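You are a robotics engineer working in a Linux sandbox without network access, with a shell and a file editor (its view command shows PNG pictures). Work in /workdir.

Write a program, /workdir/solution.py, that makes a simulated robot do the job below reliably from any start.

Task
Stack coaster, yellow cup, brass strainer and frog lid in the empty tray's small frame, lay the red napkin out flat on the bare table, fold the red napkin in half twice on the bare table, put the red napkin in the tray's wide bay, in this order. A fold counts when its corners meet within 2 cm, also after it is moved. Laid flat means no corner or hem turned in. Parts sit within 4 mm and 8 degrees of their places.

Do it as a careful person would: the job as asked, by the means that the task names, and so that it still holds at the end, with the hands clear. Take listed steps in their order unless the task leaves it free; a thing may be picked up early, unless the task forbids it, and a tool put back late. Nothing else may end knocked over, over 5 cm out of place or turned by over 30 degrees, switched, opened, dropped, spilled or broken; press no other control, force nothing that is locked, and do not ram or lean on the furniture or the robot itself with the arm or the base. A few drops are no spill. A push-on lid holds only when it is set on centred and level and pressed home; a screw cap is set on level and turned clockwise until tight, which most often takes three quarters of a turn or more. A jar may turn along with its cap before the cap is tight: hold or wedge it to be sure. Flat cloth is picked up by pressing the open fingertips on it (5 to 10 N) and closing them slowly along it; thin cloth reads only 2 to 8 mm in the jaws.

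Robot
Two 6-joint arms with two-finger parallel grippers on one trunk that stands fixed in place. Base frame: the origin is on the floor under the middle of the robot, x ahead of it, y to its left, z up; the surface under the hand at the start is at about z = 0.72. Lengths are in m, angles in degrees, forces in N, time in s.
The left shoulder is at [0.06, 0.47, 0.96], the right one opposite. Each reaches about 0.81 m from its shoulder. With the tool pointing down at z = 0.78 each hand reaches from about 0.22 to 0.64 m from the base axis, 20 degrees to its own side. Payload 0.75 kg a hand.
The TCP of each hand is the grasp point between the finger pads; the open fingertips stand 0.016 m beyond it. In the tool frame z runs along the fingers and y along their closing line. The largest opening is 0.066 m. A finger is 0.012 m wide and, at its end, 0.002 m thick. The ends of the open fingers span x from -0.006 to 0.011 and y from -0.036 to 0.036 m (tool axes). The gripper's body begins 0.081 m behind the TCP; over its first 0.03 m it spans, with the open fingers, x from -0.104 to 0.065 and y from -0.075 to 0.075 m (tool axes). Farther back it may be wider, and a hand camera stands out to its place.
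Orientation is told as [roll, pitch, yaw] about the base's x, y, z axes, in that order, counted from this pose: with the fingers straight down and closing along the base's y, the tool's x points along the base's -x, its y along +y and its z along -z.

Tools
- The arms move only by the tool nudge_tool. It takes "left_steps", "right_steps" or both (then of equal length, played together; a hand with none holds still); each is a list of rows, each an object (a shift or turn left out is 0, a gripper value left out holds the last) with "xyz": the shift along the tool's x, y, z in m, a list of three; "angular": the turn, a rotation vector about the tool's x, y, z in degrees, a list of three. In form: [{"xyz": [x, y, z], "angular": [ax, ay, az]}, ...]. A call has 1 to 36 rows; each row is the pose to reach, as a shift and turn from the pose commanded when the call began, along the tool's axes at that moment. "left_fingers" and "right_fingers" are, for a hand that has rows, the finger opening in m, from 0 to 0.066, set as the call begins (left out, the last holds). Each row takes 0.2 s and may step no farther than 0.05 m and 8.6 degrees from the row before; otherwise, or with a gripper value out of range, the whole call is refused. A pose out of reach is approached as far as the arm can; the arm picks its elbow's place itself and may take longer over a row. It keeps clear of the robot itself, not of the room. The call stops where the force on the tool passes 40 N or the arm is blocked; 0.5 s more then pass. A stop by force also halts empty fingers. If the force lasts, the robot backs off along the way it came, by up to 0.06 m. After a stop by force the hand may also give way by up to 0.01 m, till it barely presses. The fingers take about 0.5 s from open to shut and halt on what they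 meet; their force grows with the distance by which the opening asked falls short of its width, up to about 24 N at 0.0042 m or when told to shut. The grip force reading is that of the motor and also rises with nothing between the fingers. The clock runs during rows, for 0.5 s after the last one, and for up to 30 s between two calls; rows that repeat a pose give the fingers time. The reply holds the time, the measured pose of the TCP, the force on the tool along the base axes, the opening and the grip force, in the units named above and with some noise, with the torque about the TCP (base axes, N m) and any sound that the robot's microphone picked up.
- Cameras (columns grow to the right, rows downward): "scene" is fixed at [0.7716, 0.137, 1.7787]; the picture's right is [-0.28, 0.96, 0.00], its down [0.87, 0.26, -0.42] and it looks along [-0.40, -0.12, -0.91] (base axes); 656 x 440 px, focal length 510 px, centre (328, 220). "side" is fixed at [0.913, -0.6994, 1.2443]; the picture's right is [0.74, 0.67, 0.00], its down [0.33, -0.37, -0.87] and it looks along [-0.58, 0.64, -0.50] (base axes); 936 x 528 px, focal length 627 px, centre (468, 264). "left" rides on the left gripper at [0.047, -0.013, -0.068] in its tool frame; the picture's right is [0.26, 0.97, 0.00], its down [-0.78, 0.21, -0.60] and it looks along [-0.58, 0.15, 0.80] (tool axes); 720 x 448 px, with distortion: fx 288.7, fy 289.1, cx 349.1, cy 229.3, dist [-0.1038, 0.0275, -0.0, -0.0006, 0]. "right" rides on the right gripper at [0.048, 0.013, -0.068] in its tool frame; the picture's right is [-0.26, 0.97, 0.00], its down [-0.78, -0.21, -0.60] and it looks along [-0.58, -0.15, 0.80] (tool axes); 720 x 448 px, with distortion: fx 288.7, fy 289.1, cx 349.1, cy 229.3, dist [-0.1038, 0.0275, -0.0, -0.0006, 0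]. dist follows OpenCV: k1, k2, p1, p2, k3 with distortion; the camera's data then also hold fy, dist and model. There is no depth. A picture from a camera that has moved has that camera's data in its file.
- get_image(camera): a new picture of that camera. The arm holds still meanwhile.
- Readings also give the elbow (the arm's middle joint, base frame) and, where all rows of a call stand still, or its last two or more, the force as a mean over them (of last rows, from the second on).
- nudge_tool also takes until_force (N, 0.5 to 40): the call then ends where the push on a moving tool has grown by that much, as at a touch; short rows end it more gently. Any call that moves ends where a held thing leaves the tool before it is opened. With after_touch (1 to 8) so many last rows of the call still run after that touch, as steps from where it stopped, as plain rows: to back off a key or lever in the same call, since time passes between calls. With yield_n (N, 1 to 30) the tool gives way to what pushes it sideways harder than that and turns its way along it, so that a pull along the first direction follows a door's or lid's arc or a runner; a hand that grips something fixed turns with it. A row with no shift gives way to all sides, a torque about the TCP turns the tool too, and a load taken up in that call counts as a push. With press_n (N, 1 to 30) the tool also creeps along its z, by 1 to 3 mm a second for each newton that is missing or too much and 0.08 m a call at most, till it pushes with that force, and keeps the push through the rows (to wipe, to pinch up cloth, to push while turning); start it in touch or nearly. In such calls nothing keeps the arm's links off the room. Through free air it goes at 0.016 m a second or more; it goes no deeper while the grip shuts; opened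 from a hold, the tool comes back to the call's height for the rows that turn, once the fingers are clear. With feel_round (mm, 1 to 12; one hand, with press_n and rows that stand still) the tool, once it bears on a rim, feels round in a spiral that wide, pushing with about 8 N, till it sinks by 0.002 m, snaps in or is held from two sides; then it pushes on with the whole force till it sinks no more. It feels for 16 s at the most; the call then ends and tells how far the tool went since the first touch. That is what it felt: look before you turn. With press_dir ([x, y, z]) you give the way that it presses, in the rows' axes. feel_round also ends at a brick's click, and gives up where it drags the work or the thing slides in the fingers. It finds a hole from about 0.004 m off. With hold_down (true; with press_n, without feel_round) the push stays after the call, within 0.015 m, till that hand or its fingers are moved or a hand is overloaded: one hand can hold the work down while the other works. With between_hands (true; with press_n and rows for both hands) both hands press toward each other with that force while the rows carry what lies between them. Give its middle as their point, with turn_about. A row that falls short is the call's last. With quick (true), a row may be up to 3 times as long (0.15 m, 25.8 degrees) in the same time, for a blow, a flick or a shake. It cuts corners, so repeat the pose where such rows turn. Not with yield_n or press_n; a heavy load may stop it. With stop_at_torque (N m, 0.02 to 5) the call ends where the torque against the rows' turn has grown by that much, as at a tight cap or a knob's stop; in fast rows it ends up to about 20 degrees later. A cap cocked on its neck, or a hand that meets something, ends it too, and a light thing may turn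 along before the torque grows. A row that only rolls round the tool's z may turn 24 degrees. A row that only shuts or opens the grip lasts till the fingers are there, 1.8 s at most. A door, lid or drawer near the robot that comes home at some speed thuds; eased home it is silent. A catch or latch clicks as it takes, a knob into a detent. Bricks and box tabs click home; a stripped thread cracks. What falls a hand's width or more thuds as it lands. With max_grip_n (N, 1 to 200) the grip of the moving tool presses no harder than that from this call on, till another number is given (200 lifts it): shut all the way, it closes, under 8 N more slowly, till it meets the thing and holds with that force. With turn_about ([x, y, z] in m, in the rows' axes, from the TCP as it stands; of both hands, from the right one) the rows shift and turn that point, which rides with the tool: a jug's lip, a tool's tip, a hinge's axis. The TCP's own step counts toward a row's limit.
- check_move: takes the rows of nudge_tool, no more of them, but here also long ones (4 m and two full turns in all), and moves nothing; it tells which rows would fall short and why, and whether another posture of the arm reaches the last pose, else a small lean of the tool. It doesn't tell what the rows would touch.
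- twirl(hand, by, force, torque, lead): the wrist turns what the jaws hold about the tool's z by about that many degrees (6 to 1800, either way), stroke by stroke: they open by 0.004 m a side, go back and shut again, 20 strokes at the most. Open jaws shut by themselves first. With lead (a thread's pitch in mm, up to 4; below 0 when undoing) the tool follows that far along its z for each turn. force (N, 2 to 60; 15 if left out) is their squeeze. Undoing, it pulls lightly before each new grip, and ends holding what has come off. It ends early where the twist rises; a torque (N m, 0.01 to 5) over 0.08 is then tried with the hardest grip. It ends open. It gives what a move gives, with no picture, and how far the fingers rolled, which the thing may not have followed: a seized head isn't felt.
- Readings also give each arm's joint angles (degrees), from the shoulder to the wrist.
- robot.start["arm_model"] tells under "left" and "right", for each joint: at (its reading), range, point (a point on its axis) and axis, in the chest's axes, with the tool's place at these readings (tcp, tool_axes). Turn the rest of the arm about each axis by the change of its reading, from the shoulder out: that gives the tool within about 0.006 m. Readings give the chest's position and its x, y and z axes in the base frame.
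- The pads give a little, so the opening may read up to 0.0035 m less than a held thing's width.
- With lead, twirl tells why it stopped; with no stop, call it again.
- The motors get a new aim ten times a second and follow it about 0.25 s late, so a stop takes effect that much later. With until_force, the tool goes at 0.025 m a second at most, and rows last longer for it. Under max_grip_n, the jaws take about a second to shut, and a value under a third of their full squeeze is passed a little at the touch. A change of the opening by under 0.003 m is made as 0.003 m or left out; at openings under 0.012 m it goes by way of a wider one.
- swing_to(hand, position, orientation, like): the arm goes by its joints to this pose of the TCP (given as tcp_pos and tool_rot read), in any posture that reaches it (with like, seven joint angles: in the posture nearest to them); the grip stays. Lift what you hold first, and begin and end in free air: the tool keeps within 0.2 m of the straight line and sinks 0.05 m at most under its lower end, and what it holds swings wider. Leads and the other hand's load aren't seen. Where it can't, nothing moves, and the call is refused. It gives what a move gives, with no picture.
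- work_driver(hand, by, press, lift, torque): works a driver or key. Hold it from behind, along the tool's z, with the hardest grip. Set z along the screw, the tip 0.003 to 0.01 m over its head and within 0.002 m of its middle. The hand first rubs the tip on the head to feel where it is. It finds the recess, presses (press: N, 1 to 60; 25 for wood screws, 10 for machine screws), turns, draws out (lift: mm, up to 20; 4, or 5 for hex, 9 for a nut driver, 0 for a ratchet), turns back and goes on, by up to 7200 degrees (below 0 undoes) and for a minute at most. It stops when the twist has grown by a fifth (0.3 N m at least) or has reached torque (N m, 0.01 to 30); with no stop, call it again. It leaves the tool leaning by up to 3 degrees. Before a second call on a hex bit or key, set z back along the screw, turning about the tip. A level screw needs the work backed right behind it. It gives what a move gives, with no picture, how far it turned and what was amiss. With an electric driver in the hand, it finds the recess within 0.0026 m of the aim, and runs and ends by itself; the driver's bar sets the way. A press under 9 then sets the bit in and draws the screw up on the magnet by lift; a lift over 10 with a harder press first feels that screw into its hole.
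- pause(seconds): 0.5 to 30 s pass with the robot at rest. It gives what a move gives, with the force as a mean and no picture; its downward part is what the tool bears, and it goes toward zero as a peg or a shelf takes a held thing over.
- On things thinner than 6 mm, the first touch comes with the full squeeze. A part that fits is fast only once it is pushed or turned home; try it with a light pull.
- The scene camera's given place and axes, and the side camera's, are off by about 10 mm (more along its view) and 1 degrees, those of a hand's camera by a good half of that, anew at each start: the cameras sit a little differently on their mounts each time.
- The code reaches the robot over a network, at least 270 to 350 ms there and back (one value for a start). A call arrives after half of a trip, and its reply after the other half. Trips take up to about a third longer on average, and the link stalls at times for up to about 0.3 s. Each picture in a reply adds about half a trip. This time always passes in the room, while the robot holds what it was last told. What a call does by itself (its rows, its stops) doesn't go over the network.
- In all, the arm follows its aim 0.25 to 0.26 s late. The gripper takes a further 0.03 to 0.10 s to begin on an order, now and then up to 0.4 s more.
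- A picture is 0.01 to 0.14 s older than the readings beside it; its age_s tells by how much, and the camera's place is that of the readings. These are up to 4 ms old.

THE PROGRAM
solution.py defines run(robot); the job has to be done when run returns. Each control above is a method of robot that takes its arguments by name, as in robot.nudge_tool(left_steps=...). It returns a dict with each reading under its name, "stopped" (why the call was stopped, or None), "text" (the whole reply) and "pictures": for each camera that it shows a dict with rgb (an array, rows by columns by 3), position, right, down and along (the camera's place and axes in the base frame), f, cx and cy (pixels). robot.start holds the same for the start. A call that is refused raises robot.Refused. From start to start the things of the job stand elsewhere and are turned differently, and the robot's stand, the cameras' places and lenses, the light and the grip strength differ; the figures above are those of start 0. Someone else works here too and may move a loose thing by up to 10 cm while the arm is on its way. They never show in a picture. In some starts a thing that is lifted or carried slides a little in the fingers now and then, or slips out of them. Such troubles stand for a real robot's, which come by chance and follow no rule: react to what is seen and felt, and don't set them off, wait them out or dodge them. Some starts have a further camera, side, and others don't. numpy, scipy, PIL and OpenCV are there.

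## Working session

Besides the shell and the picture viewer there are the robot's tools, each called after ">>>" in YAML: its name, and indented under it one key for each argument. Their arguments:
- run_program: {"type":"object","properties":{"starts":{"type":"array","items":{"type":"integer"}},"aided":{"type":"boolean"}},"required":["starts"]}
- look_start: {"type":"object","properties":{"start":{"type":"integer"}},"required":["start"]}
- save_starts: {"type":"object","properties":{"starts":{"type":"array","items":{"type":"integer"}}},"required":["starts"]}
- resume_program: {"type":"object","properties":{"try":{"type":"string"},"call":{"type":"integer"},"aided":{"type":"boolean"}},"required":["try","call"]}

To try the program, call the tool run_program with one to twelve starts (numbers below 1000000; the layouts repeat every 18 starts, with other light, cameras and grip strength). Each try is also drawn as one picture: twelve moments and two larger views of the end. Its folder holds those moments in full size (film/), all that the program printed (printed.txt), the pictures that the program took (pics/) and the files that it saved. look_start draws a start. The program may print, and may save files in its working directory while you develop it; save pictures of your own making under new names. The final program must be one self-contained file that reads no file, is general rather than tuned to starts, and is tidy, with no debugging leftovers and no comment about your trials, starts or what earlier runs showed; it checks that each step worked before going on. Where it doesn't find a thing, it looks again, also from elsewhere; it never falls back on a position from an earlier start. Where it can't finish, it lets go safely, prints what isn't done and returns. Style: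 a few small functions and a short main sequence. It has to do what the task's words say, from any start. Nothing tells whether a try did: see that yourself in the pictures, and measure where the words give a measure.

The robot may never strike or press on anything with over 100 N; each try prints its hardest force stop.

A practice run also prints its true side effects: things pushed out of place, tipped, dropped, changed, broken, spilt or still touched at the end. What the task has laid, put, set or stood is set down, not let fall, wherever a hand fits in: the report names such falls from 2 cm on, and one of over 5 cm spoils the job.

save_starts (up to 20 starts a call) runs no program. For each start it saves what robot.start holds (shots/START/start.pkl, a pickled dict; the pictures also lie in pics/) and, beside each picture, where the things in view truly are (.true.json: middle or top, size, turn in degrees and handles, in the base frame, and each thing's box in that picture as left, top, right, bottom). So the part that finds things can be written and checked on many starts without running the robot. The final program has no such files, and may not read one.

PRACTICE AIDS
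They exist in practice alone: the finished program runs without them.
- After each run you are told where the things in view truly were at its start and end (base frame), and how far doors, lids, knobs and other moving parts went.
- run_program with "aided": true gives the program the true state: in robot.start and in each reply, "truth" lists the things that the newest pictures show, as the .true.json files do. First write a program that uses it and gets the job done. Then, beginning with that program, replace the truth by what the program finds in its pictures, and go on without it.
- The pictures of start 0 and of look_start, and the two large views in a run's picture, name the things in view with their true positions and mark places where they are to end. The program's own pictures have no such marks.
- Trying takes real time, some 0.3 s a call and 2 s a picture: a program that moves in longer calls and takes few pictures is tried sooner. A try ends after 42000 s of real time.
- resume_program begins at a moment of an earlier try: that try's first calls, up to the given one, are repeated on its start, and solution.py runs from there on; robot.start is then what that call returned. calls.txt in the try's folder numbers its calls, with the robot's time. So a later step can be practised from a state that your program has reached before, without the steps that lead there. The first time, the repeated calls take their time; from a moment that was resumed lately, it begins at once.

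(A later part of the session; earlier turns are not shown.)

```bash
cd /workdir; cat src/f_cloth.py; cat src/h_fold.py; cat src/i_main.py
```

```text
# ---------------------------------------------------------------- seeing and gripping the napkin

SIDE = 0.268                 # length of a hem as it lies
HOLD = 0.121                 # half the distance between two hands that hold a hem by its corners
SWEEP = 0.057                # finger opening with which a corner is swept up
CREEP = 0.0035               # how far pressed fingertips slide away from the shoulder

Corner = namedtuple("Corner", "tip inward angle")


class Outline:
    """The napkin's outline in a square area of a picture, taken to lie at a height over the table."""

    def __init__(self, view, middle, half, height=0.003):
        cell = max(0.0007, half / 280)
        points = grid(middle[:2] - half, middle[:2] + half, cell, height)
        tints, seen = view.from_above(points)
        red = ndimage.binary_opening(seen & (tints[..., 0] - tints[..., 1] > (.2 if isinstance(view.mount, Arm) else .4)))
        hidden = cv2.morphologyEx(red.astype(np.uint8), cv2.MORPH_CLOSE, np.ones((61, 61))) * ~seen
        rims = cv2.findContours(red | hidden, cv2.RETR_EXTERNAL, cv2.CHAIN_APPROX_NONE)[0]
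        rim = max(rims, key=cv2.contourArea, default=np.zeros((1, 1, 2), np.int32))
        column, row = rim[:, 0].T
        run = np.r_[0, np.cumsum(norm(np.diff(points[row, column], axis=0)))]
        even = np.searchsorted(run, np.arange(0, run[-1] + 1e-6, 0.001)).clip(0, len(run) - 1)
        self.rim = points[row, column][even]
        self.real = ndimage.binary_erosion(seen, iterations=4)[row, column][even]
        self.area = cv2.contourArea(rim) * cell ** 2
        self.middle = points[cv2.fillPoly(np.zeros(red.shape, np.uint8), [rim], 1) > 0].mean(0)

    def tips(self, span=22, widest=125):
        """Its corners anticlockwise, as judged over span mm of the rim."""
        back, ahead = (unit(np.roll(self.rim, step, 0) - self.rim) for step in (span, -span))
        sharp = np.where(np.cross(ahead, back)[:, 2] > 0, dot(back, ahead), -1) + 1e-9 * np.arange(len(back))
        peaks = (sharp == ndimage.maximum_filter1d(sharp, 2 * span, mode="wrap")) & (sharp > np.cos(np.radians(widest)))
        found = []
        for index in np.flatnonzero(peaks & ndimage.minimum_filter1d(self.real, span, mode="wrap")):
            near, inward = np.take(self.rim, index + np.arange(-6, 7), 0, mode="wrap"), back[index] + ahead[index]
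            found.append(Corner(near[np.argmin(near @ inward)], heading(inward), np.degrees(np.arccos(sharp[index]))))
        return found

    def tip_near(self, point, within, **options):
        """The corner that is nearest to a point, or None."""
        near = [corner for corner in self.tips(**options) if norm((corner.tip - point)[:2]) < within]
        return min(near, key=lambda corner: norm((corner.tip - point)[:2]), default=None)

    def farthest(self, corner, way):
        """The point of the rim near a corner that lies farthest along a way; None if that is out of sight."""
        near = norm((self.rim - corner)[:, :2]) < .045
        index = np.argmax(self.rim @ way + near)
        return self.rim[index] if near[index] and self.real[index] else None

    def squared(self, corner, ways):
        """Where the two outermost edges near a corner would meet, given the ways out across them; None if hidden."""
        tip = self.farthest(corner, ways.sum(0))
        if tip is None:
            return None
        beyond = (self.rim[self.real & (norm(self.rim - tip) < .03)] - tip) @ ways.T
        return at_height(tip + beyond.max(0) @ ways, 0)

    def fills(self, length, width, slack):
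        """Whether it is about a rectangle of this size."""
        size = sorted(cv2.minAreaRect(self.rim[:, :2].astype(np.float32))[1])
        return np.allclose(size, [width, length], atol=slack) and self.area > (.92 - 6 * slack) * size[0] * size[1]

    def corners(self):
        """Its outermost points near left, near right, far right and far left."""
        yaw = wrap(cv2.minAreaRect(self.rim[:, :2].astype(np.float32))[2], 90)
        return np.array([self.rim[np.argmax(self.rim @ toward(yaw + 135 + 90 * k))] for k in range(4)])


def overview(rig, height=0.003):
    """The napkin's outline in the scene picture."""
    return Outline(look_over(rig), np.array([rig.room.edge + .2, TRAY.place[1] - .3]), 0.5, height)


def pinch_pose(tip, inward, bite, yaw, lean):
    """The fingertips on the table either side of a corner, reaching in from its tip as far as the bite."""
    pose = hand_pose([0, 0, 0], yaw, lean)
    end = apply(pose, np.outer(np.linspace(-.006, .011, 18), [1, 0, 0]))
    low = end[:, 2].min()
    return shifted(pose, at_height(tip + toward(inward) * (bite - max(end[end[:, 2] < low + .003] @ toward(inward))), -low))


def stance(rig, arm, tip, inward):
    """What the hand's easiest pinch of a corner costs, and its pose."""
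    bite, best = (P.get('bl', .025), P.get('cl', 35)) if arm is rig.left else (P.get('br', .0195), 10)
    options = np.array(list(product(range(-30, 31, 5), range(-20, 51, 5))))
    poses = np.array([pinch_pose(tip, inward, bite, inward + turn_, lean) for turn_, lean in options])
    over = rig.room.arm_strain(arm, poses, SWEEP)[1].max(1)
    brink = poses[:, 0, 3] - np.abs(poses[:, 0, 1]) * SWEEP / 2 < rig.room.edge
    costs = np.abs(options - [0, best]) @ [2, 1] + 3000 * np.maximum(over + .003, 0) + NO_WAY * (brink | (over > .005))
    return costs.min(), poses[costs.argmin()]


def cheapest(rig, arm, options, width):
    """Of these poses, each with a cost, the best one that the arm can take."""
    over = rig.room.arm_strain(arm, np.array([pose for _, pose in options]), width)[1].max(1)
    return options[np.argmin([cost for cost, _ in options] + 1e4 * np.maximum(over + .008, 0))][1]


def has_cloth(*arms):
    return all(.0006 < arm.width < .012 for arm in arms)


def viewpoint(rig, arm, point, yaw, lean, away):
    """A pose in reach, at about this heading and lean, from which the hand sees a point on the table."""
    return cheapest(rig, arm, [(abs(aside) + more, aimed(at_height(point, 0), yaw + aside, lean + more, away))
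                               for aside in range(-40, 41, 10) for more in range(0, 46, 5)], OPEN)


def close_up(rig, arm, tip, inward):
    """Looks at a corner with the hand, and returns where its tip truly is; None if it is not there."""
    yaw = heading(stance(rig, arm, tip, inward)[1][:3, 1]) - 90
    for lean, away in ((-5, .08), (15, .12)):
        rig.travel({arm: viewpoint(rig, arm, tip, yaw, lean, away)}, over=.1, grip=SWEEP)
        if corner := Outline(rig.look(arm), tip, .07).tip_near(tip, .03, widest=140):
            return corner
    return None


def sweep(rig, arm, goal):
    """Sets the open fingertips on the table and shuts them on the cloth between them."""
    aim = {arm: shifted(goal, toward(heading(arm.shoulder - goal[:3, 3])) * CREEP)}
    rig.steer(lifted(aim, .03), give=(0.003, 10, 10, 5), grip=SWEEP, max_grip_n=200)
    rig.lower(aim, hover=.014, within=.002)
    rig.press(arm, 6, 3)
    arm.floor = np.clip(arm.tip[2] - goal[2, 3] + .001, -.005, .002)
    DBG('pressed', arm, goal)
    for force in (6, 4, 3):
        if arm.width > .012:
            rig.press(arm, force, 2, grip=0)
    return has_cloth(arm)


def pinch_corner(rig, arm, corner):
    """Takes a corner of a single layer by its tip."""
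    found = close_up(rig, arm, corner.tip, corner.inward)
    cost, goal = stance(rig, arm, (found or corner).tip, corner.inward)
    return found and cost < NO_WAY and sweep(rig, arm, goal)


def edge_pose(point, yaw, lean):
    """A hand with the lowest part of its fingertips on a point."""
    return hand_pose(point, yaw, lean) @ frame(position=[-.0025 - .0085 * np.clip(lean / 8, -1, 1), 0, 0])


def touch(rig, arm, point, width, force):
    """Presses the fingertips on the cloth."""
    goal = {arm: cheapest(rig, arm, [(lean, edge_pose(at_height(point, .004), heading(point - arm.shoulder), lean))
                                     for lean in range(0, 46, 5)], width)}
    rig.travel(lifted(goal, .03), over=.09, grip=width)
    rig.move(goal, speed=0.04, free=False)
    rig.press(arm, force, 3)


def tow(rig, point, by, width=.04):
    """Draws the fingertips along the table, and the cloth with them unless it is held."""
    arm = min(rig.arms, key=lambda arm: norm(point + by / 2 - arm.shoulder) + (arm.tip[2] < TABLE + .015))
    touch(rig, arm, point, width, 3)
    rig.steer({arm: shifted(arm.pose, by + unit(by) * .01)}, give=LEVEL, speed=0.05, **arm.pressing(3))
    rig.steer(lifted(now([arm]), .05), give=FREE)


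def let_go(rig, arms, width=0.045):
    """Opens and lifts those of the hands that are not wide open."""
    if arms := [arm for arm in arms if arm.width < .063]:
        rig.stay(arms, grip=width)
        rig.steer(lifted(now(arms), .05), give=FREE, speed=0.08)




# ---------------------------------------------------------------- the first fold
# The hands pinch both ends of the napkin's middle line and lift it by them. Then they draw it toward the robot
# and down, so that the two hanging halves come to lie on each other.
P = {}

RIDGE = (0.001, 20, 6, 3)    # how readily hands yield that hold this line
HEMS = ([0, 3], [1, 2])      # near and far corner of the left and the right hem
# Stations of the draw: distance from its end, height, and tilt of the hands.
DRAW = [(.215, .15, 10), (.21, .128, 10), (.16, .105, 12), (.11, .083, 17), (.055, .055, 25), (0, .02, 35)]


def radial(arm, point, line):
    """The heading along a line that points away from the arm's shoulder."""
    outward = heading(point - arm.shoulder)
    return outward + wrap(line - outward, 180)


def hem_axes(corners, hem):
    """The directions along a hem, and out of the cloth there."""
    near, far = corners[hem]
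    along = unit(far - near)
    return along, np.cross(along, UP) * np.sign(np.cross(along, UP) @ (near - corners.mean(0)))


def hem_ends(outlines, corners, hem):
    """Both ends of a hem, each in the outline for its corner; None where hidden."""
    along, out = hem_axes(corners, hem)
    return [outlines[k].farthest(corners[k], way * along + .3 * out) for k, way in zip(hem, (-1, 1))]


def corner_outlines(rig, corners):
    """The napkin's outline at each corner, as the hand on that side sees it from above."""
    outlines, line = {}, heading(corners[0] - corners[1])
    for pair in zip(*HEMS):
        rig.travel({arm: aimed(at_height(corners[k], 0), radial(arm, corners.mean(0), line), 0, .09)
                    for arm, k in zip(rig.arms, pair)}, over=.07, grip=.06)
        for arm, k in zip(rig.arms, pair):
            outlines[k] = Outline(rig.look(arm), .6 * corners[k] + .4 * corners.mean(0), .14)
    return outlines


def hem_middle(whole, outlines, corners, hem):
    """The point that is to be pinched on a hem; None if the hem is not where it was."""
    (along, out), ends = hem_axes(corners, hem), hem_ends(outlines, corners, hem)
    if any(end is None for end in ends):
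        return None
    quarter = max(norm(ends[1] - ends[0]), .26) / 4
    middle = ends[1] - along * (quarter + .069) if hem == HEMS[0] else ends[0] + along * (quarter + .0675)
    rim = np.vstack([whole.rim] + [outlines[k].rim[outlines[k].real] for k in hem]) - middle
    rim = rim[(np.abs(rim @ along) < .03) & (np.abs(rim @ out) < .035)]
    if len(rim) < 30:
        return None
    return at_height(middle + out * (np.median(rim @ out) - .014), .002)


def line_grips(rig, points, width):
    """Both hands' poses on two points: in reach, clear of each other and leaning inward a little."""
    leans, line = np.arange(-50, 51, 5), heading(points[0] - points[1])
    picks = np.indices((len(leans), len(leans))).reshape(2, -1)
    poses = {arm: np.array([edge_pose(point, radial(arm, np.mean(points, 0), line), lean) for lean in leans])[pick]
             for arm, point, pick in zip(rig.arms, points, picks)}
    strain = rig.room.strain(poses, dict.fromkeys(poses, width + .008), rig.arms).max(1)
    best = np.argmin(((leans[picks] - 15) ** 2).sum(0) / 1e6 + strain)
    DBG('grips', leans[picks[:, best]], strain[best], points)
    return {arm: poses[arm][best] for arm in poses} if strain[best] < Room.MARGIN else None


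def bear_down(rig, shifts, grip=None, force=8):
    """Presses the hands on the table while their fingertips swing along it, about the point where the arm gives."""
    swings = {arm: np.r_[shift[:2], 0, np.cross(shift, UP) / .28] for arm, shift in shifts.items()}
    down = -unit(sum(arm.pose[2, :3] for arm in shifts))
    rig.send({arm: [arm.row(nudged(arm.sent, swing * share)) for share in (.5, 1, 1)] for arm, swing in swings.items()},
             grip, {"press_n": force, "press_dir": down.tolist()})


def ease_off(rig, arms):
    """Raises pressed hands until their fingertips just leave the table."""
    pressed = now(arms)
    for _ in range(8):
        if low := {arm: pose for arm, pose in pressed.items() if arm.tip[2] < pose[2, 3] + .0007}:
            rig.move(lifted(low, .0025))
    DBG('eased', pressed)


def land(rig, arm, goal):
    """Presses the open fingertips on the cloth, again and again until they are centred on the goal."""
    aim, inward = goal, unit((arm.shoulder - goal[:3, 3]) * [1, 1, 0])
    for attempt in range(3):
        for height in (.05, .03)[not attempt:]:
            rig.move(lifted({arm: aim}, height))
        rig.move({arm: aim}, speed=0.04, free=False)
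        bear_down(rig, {arm: inward * .0056})
        miss = (arm.tip - goal[:3, 3]) * [1, 1, 0]
        DBG('land', arm, goal)
        if abs(miss @ goal[:3, 1]) < .002 and norm(miss) < .0045:
            break
        aim = shifted(aim, -.55 * miss)


def pinch_line(rig, goals, width):
    """Shuts both hands on the cloth, so that one straight ridge rises between them."""
    rig.travel(lifted(goals, .04), over=.06, give=RIDGE, grip=width, max_grip_n=200)
    DBG('before', goals, width)
    for arm in sorted(goals, key=lambda arm: goals[arm][0, 3]):
        land(rig, arm, goals[arm])
    DBG('stage', goals, width)
    for share in P.get('grips', (.75, .5)):
        shifts = {arm: goal[:3, 1] * ((goal[:3, 3] - arm.tip) @ goal[:3, 1]) * .8 for arm, goal in goals.items()}
        bear_down(rig, shifts, share * width)
        DBG('stage', goals, width)
    ease_off(rig, rig.arms)
    rig.stay(rig.arms, grip=0)


def pinch_middle(rig):
    """Pinches the napkin's middle line, anew if it slips, and pulls it taut.

    Returns the poses of the hands as if they held it so on the table, or None.
    """
    for width in (.033, .036, .036, .039, .039):
        outline = overview(rig)
        corners = outline.corners()
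        outlines = corner_outlines(rig, corners)
        points = [hem_middle(outline, outlines, corners, hem) for hem in HEMS]
        if any(point is None for point in points) or not (goals := line_grips(rig, points, width)):
            continue
        line = points[0] - points[1]
        pull = unit(line) * np.clip(.26 - norm(line), .01, .03) / 2
        held = {arm: shifted(goals[arm], pull * side) for arm, side in zip(rig.arms, (1, -1))}
        pinch_line(rig, goals, width)
        if has_cloth(*rig.arms):
            rig.steer(lifted(now(rig.arms), .015), lifted(held, .03), give=RIDGE, speed=0.06)
            DBG('trial')
            if has_cloth(*rig.arms):
                return held
            rig.steer(lifted(goals, .002), give=RIDGE, speed=0.05, free=False)
        bear_down(rig, {arm: 0 * UP for arm in rig.arms}, width)
        let_go(rig, rig.arms, width)
    return None


def carried(held, place, yaw, tilt):
    """The hands that hold a line, moved so that it lies at a place across a heading, and tilted toward that."""
    left, right = (pose[:3, 3] for pose in held.values())
    motion = level(place, yaw) @ np.linalg.inv(level(at_height((left + right) / 2, 0), heading(left - right) - 90))
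    return {arm: tilted(motion @ pose, yaw, tilt) for arm, pose in held.items()}


def draw_stations(held, end):
    return [carried(held, end + [ahead, 0, height], 0, tilt) for ahead, height, tilt in DRAW]


def draw_ends(rig):
    """Points where the draw can end, each with a cost: best with a gap to the dish, and in reach of the left hand."""
    x = max(rig.room.edge + .016, .305)
    low, high = lane(rig.room, x, SIDE / 2 + .012)
    ends = [at_height([x + ahead, aside], 0)
            for aside in np.linspace(max(low, -.1), max(min(high, .12), low), 13) for ahead in (0, .012, .025)]
    return [(abs(end[1] - max(.045, low + .07)) + abs(end[0] - .33) + 4 * max(norm((end - rig.left.shoulder)[:2]) - .55, 0), end)
            for end in ends]


def easiest_end(rig, held):
    """The end of the draw for which the hands have to turn aside least."""
    def cost(option):
        stations = fill(draw_stations(held, option[1]), 0.04, 12)
        eased, strain = rig.ease(stations, RIDGE)
        twist = max(norm(gap(planned[arm], poses[arm])[1][::2]) for planned, poses in zip(stations, eased) for arm in held)
        return option[0] + 15 * strain + .2 * twist

    return min(draw_ends(rig), key=cost)[1]


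def draw_down(rig, held):
    """Lifts the pinched line, draws the napkin down toward the robot and lets go."""
    line = rig.left.tip - rig.right.tip
    (ahead, height, tilt), yaw, end = DRAW[0], wrap(heading(line) - 90), easiest_end(rig, held)
    first, last = at_height(rig.right.tip + line / 2, height), end + [ahead, 0, height]
    rig.steer(lifted(held, height - .005), give=RIDGE, speed=0.08)
    rig.steer(*[carried(held, first + (last - first) * share ** 2, yaw * (1 - share), tilt * share)
                for share in (.25, .5, .75, 1)], give=RIDGE, speed=0.1)
    DBG('hang')
    rig.steer(*draw_stations(held, end)[1:], give=RIDGE, speed=0.06)
    DBG('down', end)
    rig.stay(rig.arms, grip=.025)
    rig.steer({arm: shifted(arm.pose, [-.012, 0, .03]) for arm in rig.arms}, speed=0.05)
    rig.steer(lifted(now(rig.arms), .05), give=FREE)


def fold_once(rig):
    """Folds the flat napkin in half. True if it then lies as a neat strip."""
    held = pinch_middle(rig)
    if not held:
        return False
    draw_down(rig, held)
    return overview(rig).fills(.283, .143, .018)


# ---------------------------------------------------------------- the job

def withdraw(rig):
    """Sets down whatever the hands still hold, and takes them clear."""
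    for arm in rig.arms:
        if .0006 < arm.width < .059:
            floor = rig.room.top_near(arm.tip, .03) + .003
            rig.move({arm: shifted(arm.pose, UP * min(0, floor - arm.tip[2]))}, speed=0.04, free=False, until_force=10)
            rig.stay([arm], grip=OPEN)
            rig.move(lifted(now([arm]), .06), speed=0.06)
    park(rig)


def run(robot):
    rig = Rig(robot)
    steps = {"find the things": survey,
             **{f"stack the {part.name}": partial(stack, part=part) for part in PARTS},
             "lay out and fold the napkin": fold_napkin,
             "put the napkin in the tray": stow}
    try:
        for name in list(steps):
            steps[name](rig)
            del steps[name]
    except Trouble as trouble:
        print(f"Not done: {'; '.join(steps)}. Reason: {trouble}.")
        with suppress(Trouble):
            withdraw(rig)
```

```bash
cd /workdir; cat src/g_lay.py; cat dev/x44*; cat dev/log3.py; cat b.sh build.sh; cat tmp/bl.py; cat tmp/lib.py
```

```text
# ---------------------------------------------------------------- laying the napkin out

def lane(room, x, half):
    """The lowest and highest y along which a thing of this half width can be drawn over bare table toward x."""
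    free = [y for y in np.arange(DISH.place[1], TRAY.place[1], .005)
            if room.bare([at_height([x + ahead, y], 0) for ahead in np.arange(0, SIDE, .02)], 0.005)]
    if len(free) * .005 < SIDE:
        raise Trouble("there is no room on the table for the napkin")
    half = min(half, (free[-1] - free[0]) / 2)
    return free[0] + half, free[-1] - half


def lay_site(room):
    """Where the middle of the flat napkin's near hem is to lie."""
    x = max(room.edge + .035, .29)
    return at_height([x, np.clip(0, *lane(room, x, SIDE / 2 + .05))], 0)


def take_wad(rig, arm, wad, yaw):
    """Pinches a wad of the heaped napkin lightly, at about this heading."""
    goal = cheapest(rig, arm, [(abs(turn_) + lean, hand_pose(wad, yaw + turn_, lean))
                               for turn_ in range(-70, 71, 10) for lean in range(0, 41, 5)], .06)
    rig.travel({arm: shifted(goal, UP * .07)}, grip=.06, max_grip_n=12)
    if rig.room.top_near(wad, 0) > TABLE and not still_there(DISH, rig.look(arm)):
        return False
    rig.lower({arm: goal}, hover=.035, within=.002)
    rig.press(arm, 6, 3)
    rig.press(arm, 6, 1, grip=0)
    return arm.width > .001


def draw_out(rig, heap, site):
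    """Draws the heap low out of the dish and round a bend, hand after hand, so that two corners trail flat."""
    yaw = DISH.yaw + 90
    wad = at_height(heap + toward(yaw - 10) * .043, .075)
    bend = at_height([site[0] + .075, min(TRAY.place[1] - .225, DISH.place[1] + .39)], .065)
    way = [(wad, yaw), *zip(np.linspace(wad + toward(yaw) * P.get('knee', .13), bend - [0, .04, 0], 6), np.linspace(yaw, 88, 6)),
           (bend + [.025, -.01, 0], 70), (bend + [.095, 0, -.015], 50)]
    for arm, about in ((rig.right, 0), (rig.left, -180)):
        part = list(takewhile(lambda station: norm((station[0] - arm.shoulder)[:2]) < .7, way))
        if len(part) < 2 or not take_wad(rig, arm, at_height(part[0][0], .008), part[0][1] + about):
            return
        twist, way = heading(arm.pose[:3, 1]) - 90 - part[0][1], way[len(part) - 1:]
        part.append((at_height(part[-1][0], .015), part[-1][1]))
        rig.steer(*[{arm: hand_pose(tip, yaw + twist, 10)} for tip, yaw in part], speed=0.1, free=False)
        let_go(rig, [arm])
        park(rig)


def lies_flat(room, outline):
    """Whether the napkin lies square to the robot on the bare table, stretched out and with four sharp corners."""
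    corners = outline.corners()
    sides, diagonals = (norm(corners - np.roll(corners, step, 0)) for step in (1, 2))
    return (sides.min() > .235 and diagonals.min() > .338 and outline.area > .062
            and room.bare(.92 * corners + .08 * outline.middle, 0)
            and abs(heading(corners[2:].sum(0) - corners[:2].sum(0))) < 12
            and all(outline.tip_near(corner, .012, span=16, widest=145) for corner in corners))


def handy(rig, arm, tip, inward, margin=.012, cost=110):
    """Whether a hand can pinch a corner there."""
    return rig.room.bare([tip], margin) and stance(rig, arm, tip, inward)[0] < cost


def fetch(rig, arm, tip, inward):
    """Draws a corner over the bare table into the reach of the hand that is to pinch it."""
    point, shifts = tip + toward(inward) * .035, [toward(way) * by for way in range(0, 360, 20) for by in np.arange(.04, .21, .02)]
    for shift in sorted(shifts, key=lambda shift: norm(tip + shift - arm.shoulder) + 2 * norm(shift)):
        if handy(rig, arm, tip + shift, inward, .02, 100):
            bare = [place for place in np.linspace(point, point + toward(inward) * .1, 6) if rig.room.bare([place], .025)]
            return bare and tow(rig, bare[0], shift)


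def best_pair(rig, outline, tried, slant):
    """A corner for each hand: best both ends of a straight hem, and not at places that have been tried.

    The hem that trailed out of the dish is the one without twists. slant tells how it was last left.
    """
    def cost(pair):
        chord = pair[1].tip - pair[0].tip
        first, last = (np.argmin(norm(outline.rim - corner.tip)) for corner in pair)
        rim = np.roll(outline.rim, -first, 0)[:(last - first) % len(outline.rim) + 1]
        bulge, askew = np.abs(np.cross(rim - rim[0], unit(chord))).max(), wrap(heading(chord) + 90)
        return (bulge + max(.17 - norm(chord), 0) / 2 + np.interp(askew, [-180, -105, 0, 105, 180], [.3, 0, 0, .005, .3])
                + sum(max(angle - 98, 0) / 600 - .02 * handy(rig, arm, tip, inward) for arm, (tip, inward, angle) in zip(rig.arms, pair))
                + abs(askew - slant) / 700
                + sum(.03 for tips in tried if norm(tips - [corner.tip for corner in pair]).max() < .045))

    pairs = [pair for pair in permutations(outline.tips(widest=140), 2) if norm(pair[0].tip - pair[1].tip) > .1]
    if not pairs:
        raise Trouble("cannot see two corners of the napkin")
    return min(pairs, key=cost)


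def straighten(rig, corner):
    """Pulls the hem straight between the right hand and its other corner, and returns that as it then lies."""
    chord, arm = rig.right.tip - corner.tip, rig.right
    if norm(chord) > .23:
        return corner
    way, yaw = heading(chord) + np.clip(wrap(-40 - heading(chord)), -25, 25), heading(arm.pose[:3, 1]) - 90
    rig.steer(lifted(now([arm]), .04), *[
        {arm: hand_pose(at_height(corner.tip + toward(way) * away, height), yaw + share * wrap(way + 135 - yaw), 10)}
        for away, height, share in ((.205, .1, .6), (.235, .08, 1), (.24, .04, 1))], speed=0.1, free=False)
    corner = Outline(rig.look(), corner.tip, .18).tip_near(corner.tip + toward(way - 90) * .04, .1, widest=125)
    DBG('pulled', corner, way)
    return corner


def spread(rig, site, half):
    """Lifts the napkin by the two held corners, twice half apart, and lays it down from its far hem to the site."""
    def hem(ahead, height, lean=10):
        return {arm: hand_pose(site + [ahead, half * side, height + arm.floor], -45 * side, lean)
                for arm, side in zip(rig.arms, (1, -1))}

    far = min(.345, .675 - site[0])
    rig.steer(lifted(now(rig.arms), .04), speed=0.08)
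    rig.steer(hem(.08, .15), hem(.2, .31, 35), hem(far, .30, 55), give=(0.003, 15, 20, 15), free=False)
    rig.steer(hem(far - .005, .245, 55), hem(.205, .21, 35), hem(.125, .16, 20), hem(.055, .08), hem(.012, .025),
              give=(0.002, 15, 20, 15), speed=0.1, free=False)
    rig.steer(hem(.002, .006), speed=0.06, free=False)


def lay_by(rig, pair, site):
    """Lays the napkin out by two corners. False if it did not come to that."""
    DBG('hem', dict(zip(rig.arms, pair)))
    for arm, (tip, inward, _), least in zip(rig.arms, pair, (rig.room.edge + .02, 0)):
        if not handy(rig, arm, np.maximum(tip, [least, -1, 0]), inward):
            fetch(rig, arm, tip, inward)
            return False
    other = pinch_corner(rig, rig.right, pair[1]) and straighten(rig, pair[0])
    if not (other and has_cloth(rig.right) and pinch_corner(rig, rig.left, other)):
        return False
    sharp = max(other.angle, pair[1].angle) < 110
    spread(rig, site, HOLD if sharp else np.clip(norm(rig.left.tip - rig.right.tip) / 2, .085, HOLD))
    rig.steer({rig.left: shifted(tilted(rig.left.pose, 135, P.get('back', 25)), -UP * .003)}, speed=0.06, free=False)
    DBG('release', rig.left)
    return True


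def lay_out(rig):
    """Lays the napkin out flat on the bare table."""
    tried, slant = [], 0
    for attempt in range(P.get('lay', 14)):
        outline, site = overview(rig), lay_site(rig.room)
        if lies_flat(rig.room, outline):
            return
        with suppress(Trouble):
            if norm((outline.middle - DISH.place)[:2]) < .12:
                slant = 60
                draw_out(rig, overview(rig, .02).middle, site)
            else:
                pair = best_pair(rig, outline, tried, slant)
                tried.append(np.array([corner.tip for corner in pair]))
                slant *= not lay_by(rig, pair, site)
        let_go(rig, rig.arms)
    raise Trouble("the napkin does not lie flat")
def run(robot):
    P.update(popq() if robot.start['t']>1 else variant(robot)); log('RES P',P)
    R,rig,tag,X=begin(robot,P.get('force')); HAS.update(rig=rig,o1=X.get('o1'))
    try:
        if tag is None:
            survey(rig)
            for p in PARTS: stack(rig,p)
            park(rig); rig.look(); log('RES final',[trel(p)[:2] for p in PARTS]); sv('stacked'); tag='stacked'
        if tag in('stacked','laid'): lay_out(rig); fold_once(rig); tag='t1'
        if tag=='t1':
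            if not overview(rig).fills(.283,.143,.035): raise Trouble('F1')
            fold_again(rig)
            if not overview(rig).fills(.145,.14,.04): raise Trouble('F2')
        try: stow(rig)
        finally: look_over(rig); h_stow(0,rig)
    except Trouble as e: log('RES Trouble',e); tc()
    except Exception: log('RES Error',traceback.format_exc()[-600:])
    dump(R)
def h_draw(r,rig,heap,site): c=tc(); log('RES heap',mm(c-site),tn())
wrapfn('draw_out',h_draw)
def rectof(o):
    (_,wh,a)=cv2.minAreaRect(o.rim[:,:2].astype(np.float32)); c=o.corners(); return mm(sorted(wh)),round(wrap(a,90)),round(o.area/wh[0]/wh[1],2),mm(norm(c-np.roll(c,1,0)))
_lo=look_over
def look_over(rig): HAS['view']=_lo(rig); return HAS['view']
def h_over(r,rig,h=None):
    HAS['ol']=r; log('RES  overview',round(r.area,4),*rectof(r),tn())
wrapfn('overview',h_over)
def h_close(r,rig,a,tip,inward):
    c=tc(False); log('RES  close',a.side[0],r and (nearest(c,r[0]),mm(r[0]-c[nearest(c,r[0])]),round(inward),round(r[1]),round(r[2])))
wrapfn('close_up',h_close)
def h_sweep(r,rig,a,g):
    c=tc(); log('RES  sweep',r,a.side[0],a.width,show(g),mm(a.tip-g[:3,3]),[mm((p-a.tip)@a.pose[:3,:3]) for p in c if norm(p-a.tip)<.05])
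wrapfn('sweep',h_sweep)
def h_str(r,rig,k): c=tc(); log('RES  straight',r and (mm(r[0]-k[0])[:2],round(k[1]),round(r[1]),round(r[2])),mm([norm(c[1]-c[2])]),rig.right.width)
wrapfn('straighten',h_str)
def h_spread(r,rig,site,half): c=tc(); log('RES  spread',*sides(c),mm(c[:,2]-TABLE),tn(),half,[a.width for a in rig.arms])
wrapfn('spread',h_spread)
def sv(t,**X):
    save(HAS['rig'],t,o1=HAS.get('o1'),**X)
    if P.get('stop')==t: raise Trouble('stop')
def h_lay(r,rig):
    r=HAS['ol'].corners(); c=tc(False); o=[nearest(c,p) for p in r]; HAS['o1']=[o[k] for k in (0,3,1,2)]; c=c[o]
    log('RES laid',o,mm(norm(c-np.roll(c,1,0))),mm(norm(c-np.roll(c,2,0))[:2]),mm(c[:,2]-TABLE),tn()); shot()
TOPS=[]
def top(view,mid,h=.003,r=.16):
    x,y=np.meshgrid(np.arange(r,-r,-r/150),np.arange(r,-r,-r/150),indexing='ij'); pts=np.dstack([x+mid[0],y+mid[1],0*x+TABLE+h])
    im=sample(view.rgb,view.project(pts)).copy(); TOPS.append(im); cv2.imwrite(f'top{len(TOPS):02d}.png',im[...,::-1])
def shot(): top(HAS['view'],HAS['ol'].middle)
def mtilt(a): return round(float(np.degrees(np.arcsin(a.pose[2,1]))),1)
def DBG(n,*a):
    rig=HAS['rig']
    if n=='before':
        goals,w=a; ax=unit(goals[rig.left][:3,1]*[1,1,0]); HAS['ax']=ax=ax*np.sign(ax[0]+ax[1]); c=HAS['c0']=tc(); L,R_=rig.arms; HAS['tl']={x:[mtilt(x)] for x in rig.arms}
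        HAS['own']=own=(L,L,R_,R_) if abs(ax[0])>.7 else [max(rig.arms,key=lambda x:goals[x][0,3])]*4; log('RES  before',mm([(c[i]-goals[x][:3,3])@ax for i,x in zip(HAS['o1'],own)]))
    if n=='stage':
        for x in rig.arms: HAS['tl'][x].append(mtilt(x))
        log('RES   st',[mm((x.tip-g[:3,3])@g[:3,:2]) for x,g in a[0].items()])
    if n=='land': log('RES   land',a[0].side[0],mm((a[0].tip-a[1][:3,3])@a[1][:3,:3]),mtilt(a[0]))
    if n=='eased': log('RES  eased',[mm((x.tip-p[:3,3])@level([0,0,0],heading(p[:3,1])-90)[:3,:3]) for x,p in a[0].items()],[x.width for x in a[0]]); [SPY[0].get_image(camera=x.side) for x in a[0]]
    if n=='trial': log('RES  trial',[x.width for x in rig.arms])
    if n=='grips': log('RES  grips',a[0],mm([a[1],norm(a[2][0]-a[2][1])]))
    if n=='down': HAS['end']=a[0]; c=tc()[HAS['o1']]; log('RES  down',a[0][:2].round(3),mm((c[1::2]-c[::2])[:,:2]),mm([norm(rig.left.tip-rig.right.tip)]),[show(x.pose) for x in rig.arms],[x.width for x in rig.arms])
def h_f1(r,rig):
    c=tc(); o=HAS['o1']; log('RES F1',r,'T-B left',mm(c[o[1]]-c[o[0]]),'right',mm(c[o[3]]-c[o[2]])); shot()
def h_pl(r,rig,goals,*_):
    [SPY[0].get_image(camera=x.side) for x in rig.arms]; c=tc(); ax=HAS['ax']; o=HAS['o1']; log('RES  tilts',*HAS['tl'].values())
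    log('RES pinch',[round(a.width*1000,1) for a in rig.arms],'hand',mm([(a.tip-g[:3,3])@ax for a,g in goals.items()]),'moved',mm((c-HAS['c0'])[o]@ax),'now',mm([(c[i]-x.tip)@ax for i,x in zip(o,HAS['own'])]))
wrapfn('pinch_line',h_pl)
_DBG=DBG
def EU(end,p): return mm(np.asarray(p)@end.axes.T)
def O4(c): o=HAS['o1']; return c[[o[0],o[1],o[3],o[2]]]   # bottom to top in the packet
def held_idx(end): return slice(2,4) if end.side>0 else slice(0,4)
def pics(rig,*arms):
    if P.get('pics',1):
        for a in arms: SPY[0].get_image(camera=a.side)
def DBG(n,*a):
    rig=HAS['rig']; _DBG(n,*a)
    if n=='end': end=a[0]; c=HAS['c0']=O4(tc()); log('RES end',end.side,mm(end.corner[:2]),round(end.yaw),EU(end,c-end.corner))
    if n=='pressed': log('RES  pressed',a[0].side[0],mm((a[0].tip-a[1][:3,3])@a[1][:3,:3]),mtilt(a[0]))
    if n=='release': c=tc(); rig.look(a[0]); log('RES  release',show(a[0].pose),mm([a[0].tip[2]-TABLE]),inhand(a[0],c[nearest(c,a[0].tip)]),*sides(c))
    if n=='hang':
        c=tc()[HAS['o1']]; h=np.array([rig.left.tip]*2+[rig.right.tip]*2); rig.look(rig.left); rig.look(rig.right)
        log('RES  hang T-B',mm((c[1::2]-c[::2])[:,:2]),'y',mm((c-h)[:,1]),'x',mm((c-h)[:,0]),'z',mm(c[:,2]-TABLE),mm([norm(h[0]-h[2])]))
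    if n=='closing': HAS.setdefault('cl',[]).append((mm(a[0].tip-TRAY.place),mtilt(a[0]))); pics(rig,a[0])
    if n=='pulled': c=tc(False); log('RES  pulled',round(a[1]),a[0] and (nearest(c,a[0][0]),mm(a[0][0]-c[nearest(c,a[0][0])]),round(a[0][1]),round(a[0][2])),mm([norm(c[1]-c[2]),c[1][0]-rig.room.edge]),mm((c-lay_site(rig.room))[:,:2]))
    if n=='crease': log('RES  crease',EU(a[0],a[1]-a[0].corner)[:2])
    if n=='pinched': end,A=a; c=O4(tc()); log('RES  pinched',A.width,show(A.pose),EU(end,A.tip-end.corner),'moved',EU(end,(c-HAS['c0'])[held_idx(end)]),[(EU(end,np.array(t)/1000+TRAY.place-end.corner)[1],m) for t,m in HAS.pop('cl')])
    if n=='sight': end,s=a; c=O4(tc(False)); log('RES  sight',s is not None and (EU(end,s-end.corner)[:2],[EU(end,p-s) for p in c if norm(p-s)<.05]))
    if n=='slide': end,B=a; c=O4(tc()); log('RES  slide',show(B.pose),jj(B),EU(end,lowtip(B)-end.corner),EU(end,c[held_idx(end)]-end.corner)); pics(rig,B)
    if n=='far':
        far=a[0]; c=O4(tc()); o=far.corner; log('RES  far',mm(o[:2]),'c',EU(far,c-o),'tips',[EU(far,x.tip-o) for x in rig.arms],[show(x.pose) for x in rig.arms],[x.width for x in rig.arms])
    if n=='off': c=O4(tc()); o=at_height(c[:2].mean(0),0); log('RES  off',mm(o[:2]),mm(c-o),'tip',mm(a[0].tip-o))
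    if n=='carry':
        c=O4(tc()); L=rig.left; log('RES  carry',a[0],L.width,show(L.pose),mm(L.tip-TRAY.place),[inhand(L,p) for p in c])
        if P.get('pics',1): SPY[0].get_image(camera='scene')
    if n=='taken':
        end,r=a; B=rig.arms[::end.side][1]; c=O4(tc()); SPY[0].get_image(camera=rig.arms[::end.side][0].side); log('RES  taken',r,[x.width for x in rig.arms],[inhand(B,p) for p in c[2 if end.side>0 else 0:]],r and mm([*end.bite[:2],end.span,end.ear]))
    if n=='hem': c=tc(False); log('RES  hem',a[0] and [(nearest(c,t[0]),int(1000*norm(t[0]-c[nearest(c,t[0])]))) for t in a[0].values()],mm((c-lay_site(rig.room))[:,:2]))
def h_room(r,rig): log('RES room',fin(tc()),mm(tc(False).mean(0)-TRAY.place))
wrapfn('make_room',h_room)
def h_drag(r,rig,p,by): log('RES  tow',mm(p[:2]),mm(by[:2]),mm(tc()[:,:2]))
wrapfn('tow',h_drag)
def fin(c): c=O4(c); return f"3D {wide(c)} xy {wide(c*[1,1,0])} {mm(c-at_height(c.mean(0),0))}"
def h_f2(r,rig): log('RES F2',r,fin(tc())); shot()
def h_stow(r,rig):
    top(HAS['view'],apply(TRAY.pose,[0,.02,0]),.01); c=tc(); t=SPY[0].T['red napkin']; g=(TRAY.place-tfoot(TRAY))*[1,1,0]; bay=apply(TRAY.pose,[0,.044,0])
    b=(np.array(t['corners'])+g-bay)[:,:2]; log('RES STOW',fin(c),'box',mm(b.min(0)),mm(b.max(0)),tn())
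def staged(name,hook,tag):
    wrapfn(name,hook); f=globals()[name]
    def g(rig,*a):
        r=f(rig,*a)
        sv(tag,args=a)
        return r
    globals()[name]=g
staged('lay_out',h_lay,'laid'); staged('fold_once',h_f1,'t1'); staged('fold_again',h_f2,'t2')
#!/bin/sh
cd /workdir; rm -rf tmp/lock; mkdir tmp/lock; ./build.sh dev/st.py dev/pt.py dev/log3.py dev/var.py dev/x44.py "$@"
#!/bin/sh
# usage: build.sh [dev main]; without argument: the final program
cd /workdir
if [ -n "$1" ]; then cat src/*.py dev/hooks.py "$@" > solution.py; else cat src/*.py > solution.py; fi
python3 -m py_compile solution.py && wc -l solution.py
cat src/*.py | grep -oE "^(def|class) \w+|^[A-Za-z_]+ =" | sort | uniq -d | sed "s/^/DUPLICATE /"
from lib import *
import glob,re
rows=[]
for run in sorted(glob.glob('runs/22[1-4]_*')):
    L=open(run+'/dev.txt').read().split('\n'); g=[i for i,l in enumerate(L) if l.startswith('RES  grips')]
    if not g: continue
    ns=[int(l.split()[0][1:]) for l in L[:g[0]] if re.match(r"#\d+ pic.*'(left|right)",l)][-4:]
    o=eval(re.search(r'laid (\[.*?\])','\n'.join(L))[1])
    rig,V,T=loadrun(run,ns); N={v.n:v for v in V}
    for n,k in zip(ns,(0,1,3,2)):
        v=N[n]; c=np.array(v.T['red napkin']['own_corners'] if 'own_corners' in v.T['red napkin'] else [x for kk,x in v.T['red napkin'].items() if 'own' in kk][0])[o]
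        ol=Outline(v,.6*c[k]+.4*c.mean(0),.14); ways=unit((c[k]-c[[k-1,(k+1)%4]])*[1,1,0])
        s,f=ol.squared(c[k],ways),ol.farthest(c[k],ways.sum(0)); t=ol.tip_near(c[k],.03,span=14,widest=160)
        rows.append((round((c[k,2]-TABLE)*1000),run[5:8]+run[-4:],k,None if s is None else round(norm((s-f)[:2])*1000),t and round(t.angle)))
for r in sorted(rows,key=lambda r:-r[0]):
    if r[0]>12 or (r[3] or 0)>6 or (r[4] or 0)>102: print(*r,end=' | ')
print(len(rows))
import sys; sys.path.insert(0,"/workdir/tmp")
import pickle,sys,json,glob,time
for f in sorted(glob.glob('/workdir/src/*.py')): exec(compile(open(f).read(),f,'exec'))
np.set_printoptions(precision=3,suppress=True,linewidth=200)
def truth(n):
    T={}
    for f in glob.glob(f'/workdir/shots/{n}/pics/*.true.json'):
        for t in json.load(open(f))['things']: T[t['name']]=t
    if 'guest tray' not in T: b=T["tray's wide bay"]['top']; T['guest tray']=dict(centre=[b[0],b[1]-.044,.728],yaw=-90.,foot_top_z=[.72,.736])
    return T
def startof(n): return pickle.load(open(f'/workdir/shots/{n}/start.pkl','rb'))
def furnish_true(room,T):
    t=np.array(T['guest tray']['centre']); d=T['bamboo dish']
    room.put('tray',t,[.095,.14,.008]); room.put('stack',[t[0],t[1]-.0915,.775],[.026,.026,.055])
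    room.put('dish',d['centre'],[.086,.086,.011],d['yaw']); room.put('crate',[t[0]+.115+.2,t[1]+.04+.2,.875],[.2,.2,.155])
NAMES={'guest tray':TRAY,'bamboo dish':DISH,'wooden coaster':COASTER,'yellow guest cup':CUP,'brass strainer':STRAINER,'frog lid':LID}
def tpose(t):
    return level([*t['centre'][:2],t['foot_top_z'][0] if 'foot_top_z' in t else TABLE],t['yaw']+90)
def draw(view,things,im=None,s=1):
    im=cv2.resize(view.rgb[...,::-1].copy(),None,fx=s,fy=s,interpolation=cv2.INTER_CUBIC) if im is None else im
    for th in things:
        p=view.project(apply(th.pose,th.hull))
        if np.abs(p).max()<3000: cv2.polylines(im,[cv2.convexHull(((p+.5)*s*16-8).astype(np.int32))],True,(0,255,0),1,cv2.LINE_AA,4)
    return im
from mont import mont
from PIL import Image
class Fake:
    def __init__(s,start): s.start=start
def loadrun(run):
    start,P=pickle.load(open(run+'/log.pkl','rb')); rig=Rig(Fake(start)); V=[]; T={t['name']:t for t in start.get('truth',[])}
    F=sorted([f for f in glob.glob(run+'/pics/*.png') if '/000_' not in f],key=lambda f:int(f.split('/')[-1].split('_')[0]))[-len(P):]
    for (n,cam,last,pic,tr),f in zip(P,F):
        for a in rig.arms: a.note(last)
        T.update({t['name']:t for t in tr or []})
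        m=rig.stand if cam=='scene' else getattr(rig,cam,None)
        if m is None: continue
        v=View({**pic,'rgb':np.array(Image.open(f).convert('RGB'))},m,[a for a in rig.arms if a is not m]); v.n=n; v.f=f; v.T=dict(T); V.append(v)
    return rig,V,T
def loadcal(run,state):
    """views with the calibration of a saved state; each view keeps both hands' poses"""
    S=pickle.load(open(state,'rb')); start,P=pickle.load(open(run+'/log.pkl','rb')); start=dict(start); start['arm_model']=S['model']; rig=Rig(Fake(start)); V=[]
    for a,e,w in zip((*rig.arms,rig.stand),S['err'],S['woods']): a.error,a.wood=e,w
    for th,p in zip(THINGS,S['poses']): th.put(p)
    rig.room.boxes,rig.room.edge=S['boxes'],S['edge']; T={}
    F=sorted([f for f in glob.glob(run+'/pics/*.png') if '/000_' not in f],key=lambda f:int(f.split('/')[-1].split('_')[0]))[-len(P):]
    for (n,cam,last,pic,tr),f in zip(P,F):
        for a in rig.arms: a.note(last)
        T.update({t['name']:t for t in tr or []})
        m=rig.stand if cam=='scene' else getattr(rig,cam,None)
        if m is None: continue
        v=View({**pic,'rgb':np.array(Image.open(f).convert('RGB'))},m,[a for a in rig.arms if a is not m]); v.n=n; v.f=f; v.T=dict(T); v.hands=[(a.pose,a.width) for a in rig.arms]; V.append(v)
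    return rig,V
def statefor(run,tag='stacked'):
    """the state file saved in this run"""
    L=open(run+'/dev.txt').read().split('\n'); i=[k for k,l in enumerate(L) if l.startswith('RES state '+tag)][0]
    import re; t=float(re.search(r't=([\d.]+)',[l for l in L[:i] if l.startswith('#') and ' t=' in l][-1])[1]); n=int(L[i].split()[-1])
    return [f for f in glob.glob(f'/workdir/states/{t:.1f}_*.pkl') if pickle.load(open(f,'rb'))['n']==n][0]
```

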